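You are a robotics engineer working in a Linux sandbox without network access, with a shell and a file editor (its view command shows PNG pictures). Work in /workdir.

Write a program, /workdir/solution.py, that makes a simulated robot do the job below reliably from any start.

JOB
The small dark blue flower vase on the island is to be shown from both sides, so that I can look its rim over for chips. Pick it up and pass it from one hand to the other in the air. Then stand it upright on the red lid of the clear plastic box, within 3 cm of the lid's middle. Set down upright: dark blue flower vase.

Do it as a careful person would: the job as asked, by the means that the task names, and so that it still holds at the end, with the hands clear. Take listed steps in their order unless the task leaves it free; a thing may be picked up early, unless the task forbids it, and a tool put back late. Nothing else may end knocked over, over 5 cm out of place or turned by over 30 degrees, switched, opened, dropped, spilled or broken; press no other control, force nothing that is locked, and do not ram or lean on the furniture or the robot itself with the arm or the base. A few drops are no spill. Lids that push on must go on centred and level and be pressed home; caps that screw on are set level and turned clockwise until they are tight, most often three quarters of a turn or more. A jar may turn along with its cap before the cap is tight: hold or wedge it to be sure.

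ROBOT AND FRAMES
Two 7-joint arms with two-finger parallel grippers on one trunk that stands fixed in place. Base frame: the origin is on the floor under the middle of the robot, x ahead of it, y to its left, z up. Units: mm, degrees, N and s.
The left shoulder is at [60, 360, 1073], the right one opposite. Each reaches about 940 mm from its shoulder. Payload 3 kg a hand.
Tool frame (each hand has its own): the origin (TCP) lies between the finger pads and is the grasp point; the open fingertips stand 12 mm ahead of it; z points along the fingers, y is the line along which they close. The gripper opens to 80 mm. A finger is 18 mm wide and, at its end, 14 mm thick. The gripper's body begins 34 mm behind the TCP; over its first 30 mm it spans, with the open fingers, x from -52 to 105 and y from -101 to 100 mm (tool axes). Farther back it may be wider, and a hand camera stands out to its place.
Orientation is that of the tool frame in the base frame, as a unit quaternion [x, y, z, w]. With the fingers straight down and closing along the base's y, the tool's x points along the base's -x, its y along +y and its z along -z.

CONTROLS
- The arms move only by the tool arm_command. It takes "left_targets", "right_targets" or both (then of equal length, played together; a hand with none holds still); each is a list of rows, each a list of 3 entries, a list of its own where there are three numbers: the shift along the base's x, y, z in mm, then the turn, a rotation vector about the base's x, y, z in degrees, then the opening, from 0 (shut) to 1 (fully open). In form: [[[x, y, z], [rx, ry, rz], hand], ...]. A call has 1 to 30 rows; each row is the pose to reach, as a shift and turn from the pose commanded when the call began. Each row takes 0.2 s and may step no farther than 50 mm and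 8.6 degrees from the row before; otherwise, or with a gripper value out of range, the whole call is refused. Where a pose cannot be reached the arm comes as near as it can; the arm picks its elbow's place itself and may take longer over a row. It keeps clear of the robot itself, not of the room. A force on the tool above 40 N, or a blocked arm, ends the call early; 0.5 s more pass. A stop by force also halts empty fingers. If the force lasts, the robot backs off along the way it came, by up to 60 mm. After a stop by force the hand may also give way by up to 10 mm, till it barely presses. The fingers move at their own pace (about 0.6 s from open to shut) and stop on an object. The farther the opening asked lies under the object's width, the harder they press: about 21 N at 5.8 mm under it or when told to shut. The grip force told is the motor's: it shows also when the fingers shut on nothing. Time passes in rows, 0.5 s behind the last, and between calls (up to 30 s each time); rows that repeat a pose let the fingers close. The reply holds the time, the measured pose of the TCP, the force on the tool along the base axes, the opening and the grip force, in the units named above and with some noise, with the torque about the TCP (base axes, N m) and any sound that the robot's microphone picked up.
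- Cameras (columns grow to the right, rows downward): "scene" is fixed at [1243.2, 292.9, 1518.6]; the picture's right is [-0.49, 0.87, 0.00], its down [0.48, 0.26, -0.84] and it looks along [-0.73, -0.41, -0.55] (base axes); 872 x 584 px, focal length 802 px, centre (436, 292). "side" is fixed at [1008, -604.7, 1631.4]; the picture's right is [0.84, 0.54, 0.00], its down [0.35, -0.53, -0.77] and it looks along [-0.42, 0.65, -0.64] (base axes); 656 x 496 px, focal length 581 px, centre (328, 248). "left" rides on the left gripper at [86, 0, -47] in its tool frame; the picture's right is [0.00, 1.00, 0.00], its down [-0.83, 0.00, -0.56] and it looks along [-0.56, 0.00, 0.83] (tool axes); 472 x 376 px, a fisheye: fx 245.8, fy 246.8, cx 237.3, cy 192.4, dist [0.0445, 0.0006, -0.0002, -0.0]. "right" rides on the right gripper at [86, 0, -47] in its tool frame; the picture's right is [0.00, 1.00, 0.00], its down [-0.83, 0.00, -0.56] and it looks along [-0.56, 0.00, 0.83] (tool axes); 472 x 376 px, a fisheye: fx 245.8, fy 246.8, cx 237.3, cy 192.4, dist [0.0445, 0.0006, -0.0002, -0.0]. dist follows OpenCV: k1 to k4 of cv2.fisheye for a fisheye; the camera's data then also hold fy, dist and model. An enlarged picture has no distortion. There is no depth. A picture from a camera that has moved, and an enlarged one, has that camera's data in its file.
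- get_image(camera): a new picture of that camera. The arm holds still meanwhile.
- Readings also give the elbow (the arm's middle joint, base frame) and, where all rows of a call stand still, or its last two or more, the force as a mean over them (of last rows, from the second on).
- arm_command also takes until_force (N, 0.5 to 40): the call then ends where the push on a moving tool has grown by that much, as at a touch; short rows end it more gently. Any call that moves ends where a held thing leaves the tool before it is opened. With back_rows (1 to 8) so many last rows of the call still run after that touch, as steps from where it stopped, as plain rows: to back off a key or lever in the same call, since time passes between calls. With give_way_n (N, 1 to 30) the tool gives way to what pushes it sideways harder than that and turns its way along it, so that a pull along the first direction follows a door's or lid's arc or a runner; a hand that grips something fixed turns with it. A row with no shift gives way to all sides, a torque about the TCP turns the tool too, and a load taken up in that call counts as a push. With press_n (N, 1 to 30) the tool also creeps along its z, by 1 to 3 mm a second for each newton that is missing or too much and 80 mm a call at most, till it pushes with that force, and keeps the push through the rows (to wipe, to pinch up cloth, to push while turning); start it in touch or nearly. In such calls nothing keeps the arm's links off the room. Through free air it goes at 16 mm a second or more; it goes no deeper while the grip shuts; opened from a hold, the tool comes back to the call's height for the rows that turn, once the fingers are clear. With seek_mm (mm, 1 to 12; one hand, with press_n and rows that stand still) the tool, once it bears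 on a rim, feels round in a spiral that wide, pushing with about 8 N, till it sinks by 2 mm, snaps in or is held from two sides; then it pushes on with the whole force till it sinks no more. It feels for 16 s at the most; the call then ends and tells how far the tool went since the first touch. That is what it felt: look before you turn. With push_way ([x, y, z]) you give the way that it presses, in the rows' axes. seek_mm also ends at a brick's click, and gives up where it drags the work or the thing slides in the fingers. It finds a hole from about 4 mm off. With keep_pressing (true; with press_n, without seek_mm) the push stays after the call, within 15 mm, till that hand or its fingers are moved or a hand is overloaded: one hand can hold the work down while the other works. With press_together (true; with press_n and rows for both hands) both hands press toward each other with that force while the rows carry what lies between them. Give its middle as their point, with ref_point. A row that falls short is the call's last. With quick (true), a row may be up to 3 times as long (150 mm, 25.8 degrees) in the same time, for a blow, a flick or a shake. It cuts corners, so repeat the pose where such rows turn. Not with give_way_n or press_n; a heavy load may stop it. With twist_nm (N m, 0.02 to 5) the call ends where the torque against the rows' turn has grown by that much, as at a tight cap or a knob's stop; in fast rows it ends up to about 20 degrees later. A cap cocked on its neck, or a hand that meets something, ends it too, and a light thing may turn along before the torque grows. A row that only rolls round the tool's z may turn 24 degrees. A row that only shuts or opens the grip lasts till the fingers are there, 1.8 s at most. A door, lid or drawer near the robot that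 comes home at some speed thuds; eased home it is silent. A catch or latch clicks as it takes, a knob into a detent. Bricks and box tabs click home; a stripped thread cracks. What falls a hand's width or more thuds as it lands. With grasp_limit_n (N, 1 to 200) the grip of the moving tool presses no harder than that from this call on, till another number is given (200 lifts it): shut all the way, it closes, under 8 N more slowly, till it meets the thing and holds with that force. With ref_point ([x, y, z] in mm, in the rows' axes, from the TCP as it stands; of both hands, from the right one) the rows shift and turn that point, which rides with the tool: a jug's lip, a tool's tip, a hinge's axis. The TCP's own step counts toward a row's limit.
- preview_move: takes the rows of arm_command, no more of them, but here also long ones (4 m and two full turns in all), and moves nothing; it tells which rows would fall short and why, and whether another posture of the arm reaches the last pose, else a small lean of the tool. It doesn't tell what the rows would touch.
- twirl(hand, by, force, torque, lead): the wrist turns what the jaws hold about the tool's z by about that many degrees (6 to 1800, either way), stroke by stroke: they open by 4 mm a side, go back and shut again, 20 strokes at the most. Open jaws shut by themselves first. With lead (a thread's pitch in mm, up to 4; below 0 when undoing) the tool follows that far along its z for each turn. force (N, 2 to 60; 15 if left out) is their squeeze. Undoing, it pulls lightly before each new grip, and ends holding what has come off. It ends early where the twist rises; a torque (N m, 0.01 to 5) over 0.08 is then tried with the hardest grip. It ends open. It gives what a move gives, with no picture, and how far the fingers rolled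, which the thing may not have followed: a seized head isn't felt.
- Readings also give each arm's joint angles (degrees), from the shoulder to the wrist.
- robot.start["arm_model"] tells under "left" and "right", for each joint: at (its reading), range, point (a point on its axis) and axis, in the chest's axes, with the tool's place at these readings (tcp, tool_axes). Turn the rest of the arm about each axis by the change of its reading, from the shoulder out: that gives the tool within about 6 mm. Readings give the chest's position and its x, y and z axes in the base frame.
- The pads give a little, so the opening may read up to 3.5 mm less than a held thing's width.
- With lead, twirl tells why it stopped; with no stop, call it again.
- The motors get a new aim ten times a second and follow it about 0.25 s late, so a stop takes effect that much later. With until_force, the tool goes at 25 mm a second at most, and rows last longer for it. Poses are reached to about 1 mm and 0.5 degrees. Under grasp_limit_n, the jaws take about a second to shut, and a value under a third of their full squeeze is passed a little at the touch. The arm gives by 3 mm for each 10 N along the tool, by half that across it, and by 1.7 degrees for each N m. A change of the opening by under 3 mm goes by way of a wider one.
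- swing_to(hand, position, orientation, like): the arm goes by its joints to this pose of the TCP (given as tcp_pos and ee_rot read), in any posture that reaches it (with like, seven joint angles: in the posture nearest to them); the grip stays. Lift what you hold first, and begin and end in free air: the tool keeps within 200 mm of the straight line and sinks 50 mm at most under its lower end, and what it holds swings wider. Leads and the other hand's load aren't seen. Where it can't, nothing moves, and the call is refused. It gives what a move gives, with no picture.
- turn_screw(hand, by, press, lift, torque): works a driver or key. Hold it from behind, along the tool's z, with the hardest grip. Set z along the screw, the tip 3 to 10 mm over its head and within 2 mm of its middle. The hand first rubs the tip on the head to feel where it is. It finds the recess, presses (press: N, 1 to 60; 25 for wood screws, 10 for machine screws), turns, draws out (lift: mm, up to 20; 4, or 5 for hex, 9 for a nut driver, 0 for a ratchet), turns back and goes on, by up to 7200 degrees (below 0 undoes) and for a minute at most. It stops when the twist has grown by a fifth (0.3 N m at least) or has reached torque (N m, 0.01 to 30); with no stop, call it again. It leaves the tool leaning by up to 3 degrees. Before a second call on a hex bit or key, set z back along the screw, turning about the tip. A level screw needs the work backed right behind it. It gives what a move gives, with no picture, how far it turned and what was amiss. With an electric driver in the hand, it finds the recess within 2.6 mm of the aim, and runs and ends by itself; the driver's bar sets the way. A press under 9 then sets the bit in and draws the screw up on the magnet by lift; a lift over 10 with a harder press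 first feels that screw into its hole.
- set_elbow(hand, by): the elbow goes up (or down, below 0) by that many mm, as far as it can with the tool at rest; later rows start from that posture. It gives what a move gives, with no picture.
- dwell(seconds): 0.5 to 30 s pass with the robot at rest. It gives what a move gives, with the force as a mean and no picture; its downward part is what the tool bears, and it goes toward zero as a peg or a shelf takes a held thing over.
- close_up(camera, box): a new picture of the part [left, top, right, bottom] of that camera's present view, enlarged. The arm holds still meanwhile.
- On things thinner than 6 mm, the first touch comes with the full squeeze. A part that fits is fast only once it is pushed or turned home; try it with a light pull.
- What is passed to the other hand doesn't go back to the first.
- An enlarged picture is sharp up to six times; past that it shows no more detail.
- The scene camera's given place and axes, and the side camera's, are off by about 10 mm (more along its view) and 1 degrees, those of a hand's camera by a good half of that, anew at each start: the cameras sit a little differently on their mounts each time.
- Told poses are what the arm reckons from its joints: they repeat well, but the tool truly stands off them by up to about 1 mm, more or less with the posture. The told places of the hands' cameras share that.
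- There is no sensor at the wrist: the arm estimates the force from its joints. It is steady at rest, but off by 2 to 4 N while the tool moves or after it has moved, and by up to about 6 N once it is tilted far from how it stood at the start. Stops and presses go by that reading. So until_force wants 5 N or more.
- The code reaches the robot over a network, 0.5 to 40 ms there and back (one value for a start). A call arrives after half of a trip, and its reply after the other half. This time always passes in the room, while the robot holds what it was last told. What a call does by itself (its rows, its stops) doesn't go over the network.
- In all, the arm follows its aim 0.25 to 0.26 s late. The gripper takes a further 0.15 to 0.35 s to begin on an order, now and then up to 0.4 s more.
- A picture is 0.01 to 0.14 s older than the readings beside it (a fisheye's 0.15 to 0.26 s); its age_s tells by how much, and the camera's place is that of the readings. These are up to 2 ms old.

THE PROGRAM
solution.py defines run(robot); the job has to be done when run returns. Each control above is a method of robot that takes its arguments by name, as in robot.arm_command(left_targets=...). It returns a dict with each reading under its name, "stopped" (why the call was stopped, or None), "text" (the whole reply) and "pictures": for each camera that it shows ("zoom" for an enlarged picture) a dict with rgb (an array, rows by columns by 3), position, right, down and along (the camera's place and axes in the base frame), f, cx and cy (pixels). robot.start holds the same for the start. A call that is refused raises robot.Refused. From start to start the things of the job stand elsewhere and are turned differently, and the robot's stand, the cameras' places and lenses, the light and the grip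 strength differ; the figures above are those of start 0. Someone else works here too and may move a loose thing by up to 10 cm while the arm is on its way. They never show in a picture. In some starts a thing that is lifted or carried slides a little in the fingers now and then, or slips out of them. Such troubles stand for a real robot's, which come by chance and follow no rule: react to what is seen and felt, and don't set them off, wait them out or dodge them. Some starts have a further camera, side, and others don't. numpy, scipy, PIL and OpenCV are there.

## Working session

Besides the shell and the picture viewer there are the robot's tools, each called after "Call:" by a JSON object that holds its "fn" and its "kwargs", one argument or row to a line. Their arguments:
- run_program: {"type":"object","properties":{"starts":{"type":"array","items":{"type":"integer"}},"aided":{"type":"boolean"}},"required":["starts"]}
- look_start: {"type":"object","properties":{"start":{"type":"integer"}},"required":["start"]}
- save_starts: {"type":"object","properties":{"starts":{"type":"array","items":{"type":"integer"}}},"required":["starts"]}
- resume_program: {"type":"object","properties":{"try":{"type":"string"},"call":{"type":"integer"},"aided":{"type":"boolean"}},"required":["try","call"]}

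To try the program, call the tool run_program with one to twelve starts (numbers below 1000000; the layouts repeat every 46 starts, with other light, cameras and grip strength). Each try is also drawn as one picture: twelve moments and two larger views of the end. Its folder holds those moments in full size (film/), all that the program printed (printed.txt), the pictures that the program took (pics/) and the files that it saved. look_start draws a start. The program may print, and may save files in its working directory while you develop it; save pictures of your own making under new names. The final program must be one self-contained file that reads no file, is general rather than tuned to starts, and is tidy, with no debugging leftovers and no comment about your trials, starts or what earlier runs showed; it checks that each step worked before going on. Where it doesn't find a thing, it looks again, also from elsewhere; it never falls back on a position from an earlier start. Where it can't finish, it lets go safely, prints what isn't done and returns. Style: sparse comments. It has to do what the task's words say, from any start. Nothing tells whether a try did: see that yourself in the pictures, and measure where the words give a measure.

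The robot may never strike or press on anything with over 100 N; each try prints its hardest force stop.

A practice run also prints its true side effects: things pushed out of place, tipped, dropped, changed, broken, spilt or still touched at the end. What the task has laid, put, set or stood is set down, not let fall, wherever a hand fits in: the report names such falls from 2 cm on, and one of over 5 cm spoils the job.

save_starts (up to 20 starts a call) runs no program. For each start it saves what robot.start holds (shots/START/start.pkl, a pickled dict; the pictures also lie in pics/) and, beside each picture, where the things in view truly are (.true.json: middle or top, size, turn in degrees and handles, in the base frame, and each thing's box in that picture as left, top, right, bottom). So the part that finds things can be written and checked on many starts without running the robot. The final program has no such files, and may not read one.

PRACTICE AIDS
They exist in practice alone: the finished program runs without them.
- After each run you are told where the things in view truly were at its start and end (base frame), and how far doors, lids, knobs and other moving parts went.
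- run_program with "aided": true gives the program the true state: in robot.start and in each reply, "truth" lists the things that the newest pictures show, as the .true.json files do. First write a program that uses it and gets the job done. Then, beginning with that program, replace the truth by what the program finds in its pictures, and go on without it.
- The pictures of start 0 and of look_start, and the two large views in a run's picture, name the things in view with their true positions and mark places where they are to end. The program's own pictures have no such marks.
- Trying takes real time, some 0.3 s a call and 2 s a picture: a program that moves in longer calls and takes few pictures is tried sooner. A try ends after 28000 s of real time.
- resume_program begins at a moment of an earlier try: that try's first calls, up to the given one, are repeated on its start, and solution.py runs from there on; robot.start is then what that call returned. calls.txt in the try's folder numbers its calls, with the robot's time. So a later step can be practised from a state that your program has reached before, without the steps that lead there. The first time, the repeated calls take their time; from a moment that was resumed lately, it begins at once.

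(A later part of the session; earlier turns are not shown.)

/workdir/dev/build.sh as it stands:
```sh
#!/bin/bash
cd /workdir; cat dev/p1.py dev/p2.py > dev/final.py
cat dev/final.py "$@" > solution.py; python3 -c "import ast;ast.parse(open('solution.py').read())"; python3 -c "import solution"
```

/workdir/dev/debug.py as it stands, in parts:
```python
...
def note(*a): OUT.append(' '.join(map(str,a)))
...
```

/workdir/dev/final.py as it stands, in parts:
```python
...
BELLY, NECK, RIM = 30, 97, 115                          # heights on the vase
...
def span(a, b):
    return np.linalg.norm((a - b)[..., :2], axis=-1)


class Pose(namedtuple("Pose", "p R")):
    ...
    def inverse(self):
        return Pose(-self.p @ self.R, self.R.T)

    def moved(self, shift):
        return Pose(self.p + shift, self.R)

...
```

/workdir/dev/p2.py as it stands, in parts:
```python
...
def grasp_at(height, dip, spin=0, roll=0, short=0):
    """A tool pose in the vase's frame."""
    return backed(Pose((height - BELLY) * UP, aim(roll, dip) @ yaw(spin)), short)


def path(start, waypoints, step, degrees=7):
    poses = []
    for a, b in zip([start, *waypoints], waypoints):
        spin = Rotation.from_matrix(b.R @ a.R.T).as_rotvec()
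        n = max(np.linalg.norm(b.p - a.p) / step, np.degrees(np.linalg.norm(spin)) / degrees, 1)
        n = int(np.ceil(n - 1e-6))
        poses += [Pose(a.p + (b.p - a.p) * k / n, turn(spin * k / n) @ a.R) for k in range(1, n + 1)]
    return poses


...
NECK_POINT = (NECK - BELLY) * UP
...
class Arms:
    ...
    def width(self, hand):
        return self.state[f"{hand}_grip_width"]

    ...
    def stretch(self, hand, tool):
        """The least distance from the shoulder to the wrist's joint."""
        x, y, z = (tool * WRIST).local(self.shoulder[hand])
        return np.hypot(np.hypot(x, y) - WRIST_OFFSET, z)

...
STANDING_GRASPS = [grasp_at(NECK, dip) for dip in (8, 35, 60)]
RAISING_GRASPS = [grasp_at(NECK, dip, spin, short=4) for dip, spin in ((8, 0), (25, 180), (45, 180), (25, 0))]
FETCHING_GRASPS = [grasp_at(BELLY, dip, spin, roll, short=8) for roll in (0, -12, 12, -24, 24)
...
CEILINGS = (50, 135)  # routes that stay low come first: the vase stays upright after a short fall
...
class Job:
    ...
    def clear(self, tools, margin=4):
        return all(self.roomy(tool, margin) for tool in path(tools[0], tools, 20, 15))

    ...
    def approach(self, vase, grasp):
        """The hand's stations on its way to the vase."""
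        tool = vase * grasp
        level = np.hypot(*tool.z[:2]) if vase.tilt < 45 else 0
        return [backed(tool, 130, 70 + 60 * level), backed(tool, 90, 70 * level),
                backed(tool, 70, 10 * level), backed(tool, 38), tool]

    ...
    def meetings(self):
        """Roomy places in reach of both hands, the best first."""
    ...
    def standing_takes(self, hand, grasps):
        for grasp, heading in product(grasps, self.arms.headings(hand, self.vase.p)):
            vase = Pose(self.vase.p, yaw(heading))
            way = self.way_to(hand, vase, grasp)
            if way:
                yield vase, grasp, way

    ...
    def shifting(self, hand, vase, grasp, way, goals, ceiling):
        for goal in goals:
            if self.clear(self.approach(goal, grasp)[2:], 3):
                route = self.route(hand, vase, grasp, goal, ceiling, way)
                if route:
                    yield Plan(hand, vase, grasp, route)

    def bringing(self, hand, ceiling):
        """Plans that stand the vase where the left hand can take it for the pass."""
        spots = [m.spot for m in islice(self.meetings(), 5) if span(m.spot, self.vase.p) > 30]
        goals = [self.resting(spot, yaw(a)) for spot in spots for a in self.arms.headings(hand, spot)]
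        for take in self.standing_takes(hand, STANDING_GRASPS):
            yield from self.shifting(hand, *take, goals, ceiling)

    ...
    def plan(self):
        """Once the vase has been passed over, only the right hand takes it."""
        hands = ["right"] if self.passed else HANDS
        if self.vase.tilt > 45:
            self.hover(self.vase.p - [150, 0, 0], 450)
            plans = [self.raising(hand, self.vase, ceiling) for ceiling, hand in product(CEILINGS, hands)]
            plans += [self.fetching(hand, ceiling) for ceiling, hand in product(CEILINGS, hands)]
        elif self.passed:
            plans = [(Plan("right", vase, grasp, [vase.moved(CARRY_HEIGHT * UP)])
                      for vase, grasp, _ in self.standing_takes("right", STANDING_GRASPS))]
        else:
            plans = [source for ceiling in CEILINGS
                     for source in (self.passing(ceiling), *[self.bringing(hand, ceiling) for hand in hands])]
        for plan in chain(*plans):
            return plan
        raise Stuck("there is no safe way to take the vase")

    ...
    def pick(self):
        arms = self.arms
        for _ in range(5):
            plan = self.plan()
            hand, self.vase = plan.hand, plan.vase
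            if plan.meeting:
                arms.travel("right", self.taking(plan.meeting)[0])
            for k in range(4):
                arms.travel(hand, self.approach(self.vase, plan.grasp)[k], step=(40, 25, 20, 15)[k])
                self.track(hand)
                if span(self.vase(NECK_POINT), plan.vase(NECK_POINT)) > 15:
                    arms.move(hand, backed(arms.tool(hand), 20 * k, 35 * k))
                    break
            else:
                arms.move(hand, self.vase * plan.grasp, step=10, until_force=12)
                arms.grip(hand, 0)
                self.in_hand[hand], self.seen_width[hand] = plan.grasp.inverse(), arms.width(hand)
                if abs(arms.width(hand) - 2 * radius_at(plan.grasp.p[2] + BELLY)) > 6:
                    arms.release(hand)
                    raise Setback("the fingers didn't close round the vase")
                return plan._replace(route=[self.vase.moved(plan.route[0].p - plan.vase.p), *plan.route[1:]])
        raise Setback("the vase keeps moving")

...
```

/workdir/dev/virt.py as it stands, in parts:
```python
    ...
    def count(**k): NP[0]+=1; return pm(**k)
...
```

Call:
{"fn": "run_program", "kwargs": {
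  "starts": [1,2,15,19,27,20,23,17],
  "aided": true
}}

```text
start 1: the program ran to its end; ended at 30 s after 249 calls; force stops 0; side effects: none; picture: runs/028_start1/film.png
truly, at the start (base frame, mm): dark blue bud vase middle [860.0, 16.0, 972.0], turned -90.0 degrees; lid middle [820.0, -234.0, 973.0], turned -90.0 degrees
truly, at the end (base frame, mm): dark blue bud vase middle [860.0, 16.0, 972.0], turned -90.0 degrees; lid middle [820.0, -234.0, 973.0], turned -90.0 degrees; food box middle [820.0, -234.0, 944.0], turned -90.0 degrees; glass paperweight middle [1050.0, -114.0, 954.0], turned -90.0 degrees; vent key middle [781.0, -502.0, 920.0], slid to -0.0 (shut 0.0, open 2.0); island utensil drawer middle [904.0, 270.0, 755.0], slid to 0.0 (shut 0.0, open 360.0)
truly, parts that move: vent key slides from 0 (shut) to 2 (open) mm: -0 at the start, -0 to -0 on the way, -0 at the end; island utensil drawer slides from 0 (shut) to 360 (open) mm: 0 at the start, 0 to 0 on the way, 0 at the end
shoulder [  60.  360. 1073.] vase [854.  16. 942.] d 865.0
60 -180:810:lP -160:822:lP -140:840:lP -120:860:lP -100:881:lP -80:899:lP -60:914:lP -40:922:lP -20:925:lP 0:920:lP 20:909:lP 40:893:lP 60:874:lP 80:853:lP 100:833:lP 120:817:lP 140:807:lP 160:805:lP
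80 -180:792:lP -160:809:lP -140:832:lP -120:859:lP -100:887:lP -80:911:lP -60:930:lP -40:942:rb -20:945:rb 0:939:lP 20:925:lP 40:903:lP 60:878:lP 80:850:lP 100:823:lP 120:802:lP 140:788:lP 160:785:lP
100 -180:774:lP -160:795:lP -140:825:lP -120:859:lP -100:893:lP -80:924:lP -60:947:rb -40:961:rb -20:965:NONE 0:957:NONE 20:940:lP 40:914:lP 60:882:lP 80:847:lP 100:814:lP 120:787:lP 140:769:lP 160:765:lP
Done: the vase went from hand to hand and stands on the lid.

start 2: the program ran to its end; ended at 40 s after 292 calls; force stops 0; side effects: none; picture: runs/028_start2/film.png
truly, at the start (base frame, mm): dark blue bud vase middle [860.0, -10.0, 972.0], turned -90.0 degrees; lid middle [820.0, -260.0, 973.0], turned -90.0 degrees
truly, at the end (base frame, mm): dark blue bud vase middle [860.0, -10.0, 972.0], turned -90.0 degrees; lid middle [820.0, -260.0, 973.0], turned -90.0 degrees; food box middle [820.0, -260.0, 944.0], turned -90.0 degrees; glass paperweight middle [1050.0, -140.0, 954.0], turned -90.0 degrees; vent key middle [781.0, -502.0, 920.0], slid to -0.0 (shut 0.0, open 2.0); island utensil drawer middle [904.0, 270.0, 755.0], slid to 0.0 (shut 0.0, open 360.0)
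truly, parts that move: vent key slides from 0 (shut) to 2 (open) mm: -0 at the start, -0 to -0 on the way, -0 at the end; island utensil drawer slides from 0 (shut) to 360 (open) mm: 0 at the start, 0 to 0 on the way, 0 at the end
shoulder [  60.  360. 1073.] vase [856. -11. 942.] d 878.0
60 -180:824:lP -160:837:lP -140:854:lP -120:875:lP -100:895:lP -80:914:lP -60:928:lP -40:936:lP -20:938:lP 0:933:lP 20:921:lP 40:905:lP 60:885:lP 80:864:lP 100:845:lP 120:830:lP 140:820:lP 160:818:lP
80 -180:806:lP -160:823:lP -140:847:lP -120:875:lP -100:902:lP -80:926:lP -60:945:rb -40:955:rb -20:958:rb 0:951:NONE 20:936:lP 40:915:lP 60:889:lP 80:861:lP 100:835:lP 120:814:lP 140:801:lP 160:798:lP
100 -180:788:lP -160:810:lP -140:841:lP -120:875:lP -100:909:lP -80:939:lP -60:962:rb -40:975:rb -20:978:NONE 0:970:NONE 20:951:NONE 40:925:lP 60:892:lP 80:858:lP 100:825:lP 120:798:lP 140:782:lP 160:778:lP
Done: the vase went from hand to hand and stands on the lid.

start 15: the program ran to its end; ended at 34 s after 366 calls; force stops 0; side effects: none; picture: runs/028_start15/film.png
truly, at the start (base frame, mm): dark blue bud vase middle [905.0, 100.0, 972.0], turned -90.0 degrees; lid middle [865.0, -150.0, 973.0], turned -90.0 degrees; food box middle [865.0, -150.0, 944.0], turned -90.0 degrees
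truly, at the end (base frame, mm): dark blue bud vase middle [905.0, 100.0, 972.0], turned -90.0 degrees; lid middle [865.0, -150.0, 973.0], turned -90.0 degrees; food box middle [865.0, -150.0, 944.0], turned -90.0 degrees; island utensil drawer middle [854.0, 220.0, 755.0], slid to 0.0 (shut 0.0, open 360.0); glass paperweight middle [1095.0, -30.0, 954.0], turned -90.0 degrees
truly, parts that move: vent key slides from 0 (shut) to 2 (open) mm: -0 at the start, -0 to -0 on the way, -0 at the end; island utensil drawer slides from 0 (shut) to 360 (open) mm: 0 at the start, 0 to 0 on the way, 0 at the end
shoulder [  60.  360. 1073.] vase [903.  99. 945.] d 883.0
60 -180:825:lP -160:835:lP -140:851:lP -120:871:lP -100:892:lP -80:911:lP -60:927:lP -40:938:lP -20:942:NONE 0:940:lP 20:931:lP 40:916:lP 60:897:lP 80:877:lP 100:856:lP 120:839:lP 140:827:lP 160:822:lP
80 -180:806:lP -160:820:lP -140:842:lP -120:868:lP -100:896:lP -80:921:lP -60:942:NONE -40:956:NONE -20:962:NONE 0:959:NONE 20:947:NONE 40:928:lP 60:903:lP 80:876:lP 100:849:lP 120:825:lP 140:809:lP 160:802:lP
100 -180:787:lP -160:805:lP -140:832:lP -120:866:lP -100:900:lP -80:932:lP -60:958:NONE -40:975:NONE -20:982:NONE 0:978:NONE 20:964:NONE 40:940:lP 60:909:lP 80:875:lP 100:841:lP 120:812:lP 140:791:lP 160:782:lP
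Done: the vase went from hand to hand and stands on the lid.

start 19: the program ran to its end; ended at 32 s after 434 calls; force stops 0; side effects: none; picture: runs/028_start19/film.png
truly, at the start (base frame, mm): dark blue bud vase middle [915.0, 100.0, 972.0], turned -90.0 degrees; lid middle [875.0, -150.0, 973.0], turned -90.0 degrees; food box middle [875.0, -150.0, 944.0], turned -90.0 degrees
truly, at the end (base frame, mm): dark blue bud vase middle [915.0, 100.0, 972.0], turned -90.0 degrees; lid middle [875.0, -150.0, 973.0], turned -90.0 degrees; food box middle [875.0, -150.0, 944.0], turned -90.0 degrees; island utensil drawer middle [854.0, 220.0, 755.0], slid to 0.0 (shut 0.0, open 360.0); glass paperweight middle [1105.0, -30.0, 954.0], turned -90.0 degrees
truly, parts that move: vent key slides from 0 (shut) to 2 (open) mm: -0 at the start, -0 to -0 on the way, -0 at the end; island utensil drawer slides from 0 (shut) to 360 (open) mm: 0 at the start, 0 to 0 on the way, 0 at the end
shoulder [  60.  360. 1073.] vase [913.  97. 946.] d 893.0
60 -180:835:lP -160:845:lP -140:861:lP -120:881:lP -100:902:lP -80:921:lP -60:937:lP -40:948:NONE -20:952:NONE 0:950:NONE 20:941:lP 40:926:lP 60:907:lP 80:887:lP 100:866:lP 120:849:lP 140:837:lP 160:832:lP
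80 -180:816:lP -160:830:lP -140:851:lP -120:878:lP -100:906:lP -80:931:lP -60:952:NONE -40:966:NONE -20:972:NONE 0:969:NONE 20:957:NONE 40:938:lP 60:913:lP 80:886:lP 100:859:lP 120:835:lP 140:819:lP 160:812:lP
100 -180:797:lP -160:815:lP -140:842:lP -120:875:lP -100:910:lP -80:942:NONE -60:968:NONE -40:985:NONE -20:992:NONE 0:988:NONE 20:974:NONE 40:950:NONE 60:920:lP 80:885:lP 100:851:lP 120:822:lP 140:801:lP 160:792:lP
Done: the vase went from hand to hand and stands on the lid.

start 27: the program ran to its end; ended at 34 s after 366 calls; force stops 0; side effects: none; picture: runs/028_start27/film.png
truly, at the start (base frame, mm): dark blue bud vase middle [921.0, 150.0, 972.0], turned -90.0 degrees; lid middle [881.0, -100.0, 973.0], turned -90.0 degrees; food box middle [881.0, -100.0, 944.0], turned -90.0 degrees; vent key middle [781.0, -502.0, 920.0], slid to -0.0 (shut 0.0, open 2.0)
truly, at the end (base frame, mm): dark blue bud vase middle [921.0, 150.0, 972.0], turned -90.0 degrees; lid middle [881.0, -100.0, 973.0], turned -90.0 degrees; food box middle [881.0, -100.0, 944.0], turned -90.0 degrees; island utensil drawer middle [904.0, 270.0, 755.0], slid to 0.0 (shut 0.0, open 360.0); glass paperweight middle [1111.0, 20.0, 954.0], turned -90.0 degrees
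truly, parts that move: vent key slides from 0 (shut) to 2 (open) mm: -0 at the start, -0 to -0 on the way, -0 at the end; island utensil drawer slides from 0 (shut) to 360 (open) mm: 0 at the start, 0 to 0 on the way, 0 at the end
shoulder [  60.  360. 1073.] vase [917. 150. 946.] d 883.0
60 -180:824:lP -160:833:lP -140:848:lP -120:867:lP -100:888:lP -80:908:lP -60:925:lP -40:936:lP -20:942:NONE 0:940:lP 20:933:lP 40:919:lP 60:901:lP 80:880:lP 100:860:lP 120:842:lP 140:829:lP 160:822:lP
80 -180:805:lP -160:817:lP -140:837:lP -120:863:lP -100:891:lP -80:917:lP -60:939:lP -40:954:NONE -20:962:NONE 0:960:NONE 20:950:NONE 40:932:lP 60:908:lP 80:880:lP 100:853:lP 120:829:lP 140:811:lP 160:803:lP
100 -180:785:lP -160:801:lP -140:827:lP -120:859:lP -100:894:lP -80:927:lP -60:954:NONE -40:973:NONE -20:982:NONE 0:979:NONE 20:967:NONE 40:945:NONE 60:915:lP 80:881:lP 100:847:lP 120:816:lP 140:794:lP 160:783:lP
Done: the vase went from hand to hand and stands on the lid.

start 20: the program ran to its end; ended at 31 s after 179 calls; force stops 0; side effects: none; picture: runs/028_start20/film.png
truly, at the start (base frame, mm): dark blue bud vase middle [810.0, -22.0, 972.0], turned -90.0 degrees; lid middle [770.0, -272.0, 973.0], turned -90.0 degrees; food box middle [770.0, -272.0, 944.0], turned -90.0 degrees; vent key middle [731.0, -552.0, 920.0], slid to -0.0 (shut 0.0, open 2.0)
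truly, at the end (base frame, mm): dark blue bud vase middle [810.0, -22.0, 972.0], turned -90.0 degrees; lid middle [770.0, -272.0, 973.0], turned -90.0 degrees; food box middle [770.0, -272.0, 944.0], turned -90.0 degrees; glass paperweight middle [1000.0, -152.0, 954.0], turned -90.0 degrees; island utensil drawer middle [854.0, 220.0, 755.0], slid to 0.0 (shut 0.0, open 360.0)
truly, parts that move: vent key slides from 0 (shut) to 2 (open) mm: -0 at the start, -0 to -0 on the way, -0 at the end; island utensil drawer slides from 0 (shut) to 360 (open) mm: 0 at the start, 0 to 0 on the way, 0 at the end
shoulder [  60.  360. 1073.] vase [807. -22. 946.] d 839.0
60 -180:786:lP -160:799:lP -140:817:lP -120:838:lP -100:858:lP -80:876:lP -60:890:lP -40:897:lP -20:898:lP 0:893:lP 20:881:lP 40:864:lP 60:844:lP 80:823:lP 100:804:lP 120:789:lP 140:780:lP 160:779:lP
80 -180:768:lP -160:786:lP -140:811:lP -120:839:lP -100:866:lP -80:889:lP -60:907:lP -40:917:lP -20:918:lP 0:911:lP 20:895:lP 40:873:lP 60:847:lP 80:819:lP 100:793:lP 120:773:lP 140:761:lP 160:759:lP
100 -180:751:lP -160:774:lP -140:805:lP -120:840:lP -100:873:lP -80:903:lP -60:924:lP -40:937:lP -20:938:lP 0:929:lP 20:910:lP 40:882:lP 60:850:lP 80:815:lP 100:783:lP 120:757:lP 140:742:lP 160:740:lP
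Done: the vase went from hand to hand and stands on the lid.

start 23: the program ran to its end; ended at 34 s after 179 calls; force stops 0; side effects: none; picture: runs/028_start23/film.png
truly, at the start (base frame, mm): dark blue bud vase middle [760.0, 276.0, 972.0], turned -90.0 degrees; lid middle [720.0, 26.0, 973.0], turned -90.0 degrees; food box middle [720.0, 26.0, 944.0], turned -90.0 degrees
truly, at the end (base frame, mm): dark blue bud vase middle [760.0, 276.0, 972.0], turned -90.0 degrees; lid middle [720.0, 26.0, 973.0], turned -90.0 degrees; food box middle [720.0, 26.0, 944.0], turned -90.0 degrees; glass paperweight middle [950.0, 146.0, 954.0], turned -90.0 degrees; island utensil drawer middle [804.0, 270.0, 755.0], slid to 0.0 (shut 0.0, open 360.0)
truly, parts that move: island utensil drawer slides from 0 (shut) to 360 (open) mm: 0 at the start, 0 to 0 on the way, 0 at the end
shoulder [  60.  360. 1073.] vase [757. 275. 945.] d 702.0
60 -180:642:lP -160:649:lP -140:662:lP -120:680:lP -100:701:lP -80:721:lP -60:739:lP -40:753:lP -20:760:lP 0:761:lP 20:756:lP 40:744:lP 60:727:lP 80:707:lP 100:686:lP 120:667:lP 140:652:lP 160:643:lP
80 -180:622:lP -160:631:lP -140:650:lP -120:674:lP -100:702:lP -80:729:lP -60:752:lP -40:770:lP -20:780:lP 0:781:lP 20:774:lP 40:758:lP 60:737:lP 80:710:lP 100:683:lP 120:657:lP 140:636:lP 160:624:lP
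100 -180:602:lP -160:614:lP -140:638:lP -120:669:lP -100:703:lP -80:737:lP -60:766:lP -40:787:lP -20:799:lP 0:801:lP 20:792:lP 40:773:lP 60:746:lP 80:714:lP 100:679:lP 120:646:lP 140:620:lP 160:605:lP
Done: the vase went from hand to hand and stands on the lid.

start 17: the program ran to its end; ended at 30 s after 179 calls; force stops 0; side effects: none; picture: runs/028_start17/film.png
truly, at the start (base frame, mm): dark blue bud vase middle [717.0, 50.0, 972.0], turned -90.0 degrees; lid middle [677.0, -200.0, 973.0], turned -90.0 degrees; food box middle [677.0, -200.0, 944.0], turned -90.0 degrees
truly, at the end (base frame, mm): dark blue bud vase middle [717.0, 50.0, 972.0], turned -90.0 degrees; lid middle [677.0, -200.0, 973.0], turned -90.0 degrees; food box middle [677.0, -200.0, 944.0], turned -90.0 degrees; glass paperweight middle [907.0, -80.0, 954.0], turned -90.0 degrees; island utensil drawer middle [804.0, 170.0, 755.0], slid to 0.0 (shut 0.0, open 360.0)
truly, parts that move: island utensil drawer slides from 0 (shut) to 360 (open) mm: 0 at the start, 0 to 0 on the way, 0 at the end
shoulder [  60.  360. 1073.] vase [715.  49. 946.] d 725.0
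60 -180:670:lP -160:683:lP -140:701:lP -120:722:lP -100:742:lP -80:760:lP -60:774:lP -40:782:lP -20:784:lP 0:779:lP 20:767:lP 40:751:lP 60:731:lP 80:710:lP 100:691:lP 120:675:lP 140:666:lP 160:664:lP
80 -180:653:lP -160:670:lP -140:695:lP -120:722:lP -100:749:lP -80:773:lP -60:791:lP -40:802:lP -20:804:lP 0:797:lP 20:782:lP 40:761:lP 60:735:lP 80:707:lP 100:681:lP 120:660:lP 140:647:lP 160:644:lP
100 -180:635:lP -160:658:lP -140:688:lP -120:723:lP -100:757:lP -80:786:lP -60:808:lP -40:821:lP -20:824:lP 0:815:lP 20:797:lP 40:771:lP 60:739:lP 80:704:lP 100:671:lP 120:644:lP 140:628:lP 160:625:lP
Done: the vase went from hand to hand and stands on the lid.
```

```bash
cd /workdir && python3 - <<'E'
s=open('dev/p2.py').read()
def rep(a,b):
    global s
    assert s.count(a)==1,a
    s=s.replace(a,b)
rep('''def path(start, waypoints, step, degrees=7):''','''def centred(grasp):
    """The grasp once the closing fingers have drawn the vase to their middle."""
    closing = grasp.R[:, 1]
    return grasp.moved(-(grasp.p @ closing) * closing)


def path(start, waypoints, step, degrees=7):''')
rep('''RAISING_GRASPS =''','''FAR_GRASPS = [grasp_at(NECK, 8, short=7).moved([0, aside, 0]) for aside in (0, -11, 11, -22, 22)]
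RAISING_GRASPS =''')
rep('''        for goal in goals:
            if self.clear(self.approach(goal, grasp)[2:], 3):
                route = self.route(hand, vase, grasp, goal, ceiling, way)
''','''        hold = centred(grasp)
        for goal in goals:
            if self.clear(self.approach(goal, hold)[2:], 3):
                route = self.route(hand, vase * grasp * hold.inverse(), hold, goal, ceiling, way)
''')
rep("def bringing(self, hand, ceiling):","def bringing(self, hand, ceiling, grasps=STANDING_GRASPS):")
rep('''        for take in self.standing_takes(hand, STANDING_GRASPS):''','''        for take in self.standing_takes(hand, grasps):''')
rep('''for hand in hands])]
''','''for hand in hands])]
            plans += [self.bringing(hand, ceiling, FAR_GRASPS) for ceiling, hand in product(CEILINGS, hands)]
''')
rep('''                if span(self.vase(NECK_POINT), plan.vase(NECK_POINT)) > 15:
''','''                if (span(self.vase(NECK_POINT), plan.vase(NECK_POINT)) > 15
                        or arms.stretch(hand, self.vase * plan.grasp) > ARM_LENGTH + 2):
''')
rep('''                self.in_hand[hand], self.seen_width[hand] = plan.grasp.inverse(), arms.width(hand)
''','''                self.in_hand[hand], self.seen_width[hand] = centred(plan.grasp).inverse(), arms.width(hand)
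''')
open('dev/p2.py','w').write(s)
E
cat > dev/far.py <<'E'

# ---- development only: pretend that the arm is shorter till the vase has been brought in
_plan0=Job.plan; _handle=Job.handle; REAL=ARM_LENGTH; FIRST=[None]
def plan(self):
    global ARM_LENGTH
    d=span(self.vase.p,self.arms.shoulder['left'])
    if FIRST[0] is None: FIRST[0]=d
    ARM_LENGTH=REAL
    if d<FIRST[0]-30: return _plan0(self)
    ms=list(self.meetings()); self.meetings=lambda: iter(ms)
    ARM_LENGTH=REAL-((949 if int(self.counter.height*10)%3==0 else 955)-d)
    self.hands=None
    try:
        p=next(chain(self.bringing('left',50),self.bringing('left',50,FAR_GRASPS)))
        note('far plan',p.grasp.p.round(1),ARM_LENGTH); return p
    finally: del self.meetings; ARM_LENGTH=REAL
Job.plan=plan
E
dev/build.sh dev/debug.py dev/far.py
```

```text
(no output)
```

Call:
{"fn": "run_program", "kwargs": {
  "starts": [61,65,73,47,48,107],
  "aided": true
}}

```text
start 61: the program ran to its end; ended at 157 s after 139 calls; force stops 0; side effects: none; picture: runs/029_start61/film.png
truly, at the start (base frame, mm): dark blue bud vase middle [905.0, 100.0, 972.0], turned -90.0 degrees; lid middle [865.0, -150.0, 973.0], turned -90.0 degrees
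truly, at the end (base frame, mm): dark blue bud vase middle [865.0, -146.0, 1036.0], turned -131.0 degrees; lid middle [865.0, -150.0, 973.0], turned -90.0 degrees; vent key middle [731.0, -552.0, 920.0], slid to -0.0 (shut 0.0, open 2.0); food box middle [865.0, -150.0, 944.0], turned -90.0 degrees
truly, parts that move: vent key slides from 0 (shut) to 2 (open) mm: -0 at the start, -0 to -0 on the way, -0 at the end; island utensil drawer slides from 0 (shut) to 360 (open) mm: 0 at the start, 0 to 0 on the way, 0 at the end; island spoon drawer slides from 0 (shut) to 360 (open) mm: 0 at the start, 0 to 0 on the way, 0 at the end
Done: the vase went from hand to hand and stands on the lid.

start 65: the program ran to its end; ended at 158 s after 144 calls; force stops 0; side effects: none; picture: runs/029_start65/film.png
truly, at the start (base frame, mm): dark blue bud vase middle [915.0, 100.0, 972.0], turned -90.0 degrees; lid middle [875.0, -150.0, 973.0], turned -90.0 degrees; food box middle [875.0, -150.0, 944.0], turned -90.0 degrees
truly, at the end (base frame, mm): dark blue bud vase middle [874.0, -145.0, 1036.0], turned -133.0 degrees; lid middle [875.0, -150.0, 973.0], turned -90.0 degrees; vent key middle [731.0, -552.0, 920.0], slid to -0.0 (shut 0.0, open 2.0); food box middle [875.0, -150.0, 944.0], turned -90.0 degrees
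truly, parts that move: vent key slides from 0 (shut) to 2 (open) mm: -0 at the start, -0 to -0 on the way, -0 at the end; island utensil drawer slides from 0 (shut) to 360 (open) mm: 0 at the start, 0 to 0 on the way, 0 at the end; island spoon drawer slides from 0 (shut) to 360 (open) mm: 0 at the start, 0 to 0 on the way, 0 at the end
Done: the vase went from hand to hand and stands on the lid.

start 73: the program ran to its end; ended at 155 s after 136 calls; force stops 0; side effects: none; picture: runs/029_start73/film.png
truly, at the start (base frame, mm): dark blue bud vase middle [921.0, 150.0, 972.0], turned -90.0 degrees; lid middle [881.0, -100.0, 973.0], turned -90.0 degrees; food box middle [881.0, -100.0, 944.0], turned -90.0 degrees; vent key middle [781.0, -502.0, 920.0], slid to -0.0 (shut 0.0, open 2.0)
truly, at the end (base frame, mm): dark blue bud vase middle [880.0, -99.0, 1036.0], turned -131.0 degrees; lid middle [881.0, -100.0, 973.0], turned -90.0 degrees; vent key middle [781.0, -502.0, 920.0], slid to -0.0 (shut 0.0, open 2.0); food box middle [881.0, -100.0, 944.0], turned -90.0 degrees
truly, parts that move: vent key slides from 0 (shut) to 2 (open) mm: -0 at the start, -0 to -0 on the way, -0 at the end; island utensil drawer slides from 0 (shut) to 360 (open) mm: 0 at the start, 0 to 0 on the way, 0 at the end; island spoon drawer slides from 0 (shut) to 360 (open) mm: 0 at the start, 0 to 0 on the way, 0 at the end
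Done: the vase went from hand to hand and stands on the lid.

start 47: the program ran to its end; ended at 152 s after 138 calls; force stops 0; side effects: none; picture: runs/029_start47/film.png
truly, at the start (base frame, mm): dark blue bud vase middle [860.0, 16.0, 972.0], turned -90.0 degrees; lid middle [820.0, -234.0, 973.0], turned -90.0 degrees; food box middle [820.0, -234.0, 944.0], turned -90.0 degrees
truly, at the end (base frame, mm): dark blue bud vase middle [823.0, -239.0, 1036.0], turned -118.0 degrees; lid middle [820.0, -234.0, 973.0], turned -90.0 degrees; vent key middle [781.0, -502.0, 920.0], slid to -0.0 (shut 0.0, open 2.0); food box middle [820.0, -234.0, 944.0], turned -90.0 degrees
truly, parts that move: vent key slides from 0 (shut) to 2 (open) mm: -0 at the start, -0 to -0 on the way, -0 at the end; island utensil drawer slides from 0 (shut) to 360 (open) mm: 0 at the start, 0 to 0 on the way, 0 at the end; island spoon drawer slides from 0 (shut) to 360 (open) mm: 0 at the start, 0 to 0 on the way, 0 at the end
Done: the vase went from hand to hand and stands on the lid.

start 48: the program ran to its end; ended at 153 s after 139 calls; force stops 0; side effects: none; picture: runs/029_start48/film.png
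truly, at the start (base frame, mm): dark blue bud vase middle [860.0, -10.0, 972.0], turned -90.0 degrees; lid middle [820.0, -260.0, 973.0], turned -90.0 degrees; food box middle [820.0, -260.0, 944.0], turned -90.0 degrees
truly, at the end (base frame, mm): dark blue bud vase middle [820.0, -260.0, 1036.0], turned -116.0 degrees; lid middle [820.0, -260.0, 973.0], turned -90.0 degrees; vent key middle [781.0, -502.0, 920.0], slid to -0.0 (shut 0.0, open 2.0); food box middle [820.0, -260.0, 944.0], turned -90.0 degrees
truly, parts that move: vent key slides from 0 (shut) to 2 (open) mm: -0 at the start, -0 to -0 on the way, -0 at the end; island utensil drawer slides from 0 (shut) to 360 (open) mm: 0 at the start, 0 to 0 on the way, 0 at the end; island spoon drawer slides from 0 (shut) to 360 (open) mm: 0 at the start, 0 to 0 on the way, 0 at the end
Done: the vase went from hand to hand and stands on the lid.

start 107: the program ran to its end; ended at 166 s after 168 calls; force stops 0; side effects: none; picture: runs/029_start107/film.png
truly, at the start (base frame, mm): dark blue bud vase middle [905.0, 100.0, 972.0], turned -90.0 degrees; lid middle [865.0, -150.0, 973.0], turned -90.0 degrees
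truly, at the end (base frame, mm): dark blue bud vase middle [863.0, -147.0, 1036.0], turned -143.0 degrees; lid middle [865.0, -150.0, 973.0], turned -90.0 degrees; vent key middle [731.0, -552.0, 920.0], slid to -0.0 (shut 0.0, open 2.0); food box middle [865.0, -150.0, 944.0], turned -90.0 degrees
truly, parts that move: island utensil drawer slides from 0 (shut) to 360 (open) mm: 0 at the start, 0 to 0 on the way, 0 at the end; island spoon drawer slides from 0 (shut) to 360 (open) mm: 0 at the start, 0 to 0 on the way, 0 at the end; vent key slides from 0 (shut) to 2 (open) mm: -0 at the start, -0 to -0 on the way, -0 at the end
Done: the vase went from hand to hand and stands on the lid.
```

```bash
cd /workdir && for s in 61 65 73 47 48 107; do echo "== $s"; grep "far plan" runs/029_start$s/out.txt; grep -E "^  t[0-9]" runs/029_start$s/out.txt | awk '{print}' | grep -m1 -B1 -A4 -E " w (2[0-9]|3[0-9])\." | cut -c1-200; done; python3 dev/holds.py 029
```

```text
== 61
far plan [ -6.9 -11.   68. ] 646.8269512265942
  t32.8 left 4 [890.3, 99.7, 1013.7] w 80.0 80.0 F [-0.8, 0.1, -1.9] elb 1216.2 T ([905.0, 100.0, 972.0], 0, -90.0) 
  t34.5 left 3 [890.4, 99.8, 1013.5] w 27.7 80.0 F [-0.7, 0.5, -1.1] elb 1216.2 T ([899.0, 95.0, 973.0], 4, -90.0) 
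  t36.7 left 5 [846.3, 94.6, 1038.7] w 27.7 80.0 F [0.5, 0.1, -2.3] elb 1262.0 T ([855.0, 89.0, 999.0], 4, -95.0) 
  t38.0 left 3 [804.8, 93.7, 1038.3] w 27.7 80.0 F [-0.2, 0.5, -3.3] elb 1287.1 T ([813.0, 88.0, 998.0], 5, -101.0) 
  t39.3 left 4 [804.5, 93.6, 1021.0] w 27.7 80.0 F [0.3, 1.2, -2.5] elb 1280.9 T ([813.0, 88.0, 981.0], 5, -101.0) 
  t41.4 left 3 [804.9, 93.7, 1019.9] w 27.7 80.0 F [-0.4, 0.3, -2.5] elb 1280.0 T ([813.0, 87.0, 980.0], 5, -101.0) 
== 65
far plan [ -6.9 -22.   68. ] 651.3081612039529
  t33.0 left 4 [893.7, 91.9, 1013.8] w 80.1 80.1 F [-1.4, -1.8, -0.8] elb 1209.1 T ([915.0, 100.0, 972.0], 0, -90.0) 
  t34.9 left 3 [893.9, 92.2, 1013.7] w 27.3 80.1 F [-0.4, -1.6, -0.8] elb 1209.1 T ([899.0, 87.0, 976.0], 1, -90.0) 
  t36.4 left 5 [847.6, 91.2, 1039.4] w 27.3 80.1 F [0.6, -3.4, -0.4] elb 1260.0 T ([852.0, 85.0, 1002.0], 1, -95.0) 
  t37.5 left 3 [803.9, 94.5, 1038.8] w 27.3 80.1 F [1.3, -2.2, -2.4] elb 1288.1 T ([808.0, 88.0, 1001.0], 1, -101.0) 
  t38.9 left 4 [804.5, 94.5, 1021.1] w 27.3 80.1 F [-1.0, -2.2, -0.5] elb 1280.0 T ([808.0, 88.0, 983.0], 1, -101.0) 
  t41.0 left 3 [804.2, 94.4, 1020.0] w 27.3 80.1 F [-0.3, -1.5, -0.9] elb 1280.0 T ([808.0, 88.0, 982.0], 1, -101.0) 
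== 73
far plan [ -6.9 -22.   68. ] 646.9867921636212
  t32.8 left 4 [899.7, 139.9, 1012.9] w 79.9 79.9 F [-1.8, -2.3, 1.8] elb 1218.1 T ([921.0, 150.0, 972.0], 0, -90.0) 
  t34.7 left 3 [899.8, 140.0, 1012.7] w 26.9 79.9 F [-1.3, -1.9, 1.2] elb 1218.1 T ([904.0, 135.0, 974.0], 0, -92.0) 
  t36.3 left 5 [858.9, 138.7, 1037.4] w 26.9 79.9 F [-1.0, -3.4, -0.4] elb 1263.0 T ([863.0, 134.0, 999.0], 0, -97.0) 
  t37.6 left 4 [803.6, 142.6, 1037.9] w 26.9 79.9 F [-0.2, -3.1, -1.0] elb 1299.1 T ([807.0, 137.0, 999.0], 0, -103.0) 
  t39.0 left 4 [804.3, 143.0, 1019.5] w 26.9 79.9 F [-1.1, -3.0, 0.6] elb 1291.9 T ([808.0, 138.0, 981.0], 0, -103.0) 
  t41.2 left 3 [804.2, 142.9, 1017.6] w 26.9 79.9 F [-1.5, -3.2, 0.6] elb 1291.1 T ([808.0, 137.0, 979.0], 0, -103.0) 
== 47
far plan [ -6.9 -22.   68. ] 628.443699708611
  t32.4 left 4 [838.6, 7.6, 1011.2] w 79.9 79.9 F [1.7, 0.4, -1.1] elb 1231.9 T ([860.0, 16.0, 972.0], 0, -90.0) 
  t34.5 left 3 [838.5, 7.3, 1011.2] w 26.6 79.9 F [2.7, 1.4, 1.6] elb 1233.0 T ([843.0, 4.0, 975.0], 2, -86.0) 
  t35.9 left 4 [820.4, 13.5, 1036.4] w 26.6 79.9 F [2.0, -0.6, -2.2] elb 1251.0 T ([824.0, 10.0, 1000.0], 2, -96.0) 
  t37.2 left 4 [821.2, 14.5, 1018.7] w 26.6 79.9 F [1.5, -0.9, -1.2] elb 1243.1 T ([825.0, 11.0, 982.0], 2, -96.0) 
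  t39.4 left 3 [821.3, 14.4, 1017.6] w 26.6 79.9 F [2.5, 0.3, -1.2] elb 1243.1 T ([825.0, 11.0, 981.0], 2, -96.0) 
  t40.5 left 3 [821.2, 14.4, 1015.9] w 26.6 79.9 F [2.9, -0.6, -0.9] elb 1241.8 T ([825.0, 11.0, 979.0], 2, -96.0) 
== 48
far plan [ -6.9 -22.   68. ] 639.8899428373304
  t31.3 left 4 [838.2, -15.0, 1013.7] w 80.0 80.0 F [-2.4, -0.4, 3.0] elb 1221.8 T ([860.0, -10.0, 972.0], 0, -90.0) 
  t33.4 left 3 [838.3, -14.9, 1013.7] w 26.7 80.0 F [-1.0, -0.2, 1.8] elb 1221.8 T ([842.0, -22.0, 976.0], 1, -87.0) 
  t34.9 left 4 [821.1, -1.8, 1039.2] w 26.7 80.0 F [-1.3, -1.5, 1.3] elb 1243.9 T ([824.0, -10.0, 1002.0], 1, -96.0) 
  t36.2 left 4 [821.3, -2.3, 1021.1] w 26.7 80.0 F [-1.9, -1.0, 1.0] elb 1237.1 T ([824.0, -10.0, 983.0], 1, -96.0) 
  t38.3 left 3 [821.4, -2.0, 1019.9] w 26.7 80.0 F [-1.0, -1.3, 1.1] elb 1236.0 T ([824.0, -10.0, 982.0], 1, -96.0) 
  t39.4 left 3 [821.3, -2.4, 1018.1] w 26.7 80.0 F [-1.5, -0.7, 1.2] elb 1235.0 T ([824.0, -10.0, 980.0], 1, -96.0) 
== 107
far plan [ -6.9 -22.   68. ] 643.9033261845567
far plan [ -6.9 -22.   68. ] 715.1575774428871
  t41.5 left 4 [947.2, 61.6, 1012.9] w 80.0 80.0 F [1.7, -3.3, -2.6] elb 1073.8 T ([972.0, 68.0, 972.0], 0, -93.0) 
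  t43.6 left 3 [947.3, 61.8, 1013.3] w 26.5 80.0 F [-0.4, -3.2, -1.8] elb 1075.1 T ([957.0, 53.0, 976.0], 1, -93.0) 
  t45.3 left 5 [904.7, 70.8, 1038.8] w 26.5 80.0 F [1.8, -3.5, -2.6] elb 1193.9 T ([914.0, 61.0, 1001.0], 1, -97.0) 
  t46.6 left 4 [848.1, 83.9, 1039.3] w 26.5 80.0 F [0.7, -2.6, -2.8] elb 1254.9 T ([856.0, 74.0, 1002.0], 1, -101.0) 
  t47.7 left 3 [804.2, 94.4, 1039.1] w 26.5 80.0 F [0.8, -3.0, -4.0] elb 1287.8 T ([812.0, 83.0, 1002.0], 2, -104.0) 
  t49.0 left 4 [804.4, 94.4, 1020.3] w 26.5 80.0 F [1.0, -3.4, -3.1] elb 1280.0 T ([812.0, 84.0, 983.0], 2, -104.0) 
029_start107   | L h95 w26.5 | L h95 w26.9 | R h70 w39.4
029_start47    | L h94 w26.6 | L h94 w26.7 | R h70 w39.1 ->h71 w38.2 (after 43, dz -1)
029_start48    | L h95 w26.7 | L h96 w26.9 | R h72 w38.6
029_start61    | L h98 w27.7 | L h96 w27.4 | R h72 w37.0 ->h89 w26.2 (after 44, dz 0)
029_start65    | L h95 w27.3 | L h95 w27.3 | R h71 w37.8
029_start73    | L h96 w26.9 | L h94 w26.6 | R h70 w38.9 ->h75 w35.3 (after 42, dz 0)
```

```bash
cd /workdir && dev/build.sh dev/debug.py && awk 'length>110{print FILENAME": "FNR}' dev/final.py
```

```text
(no output)
```

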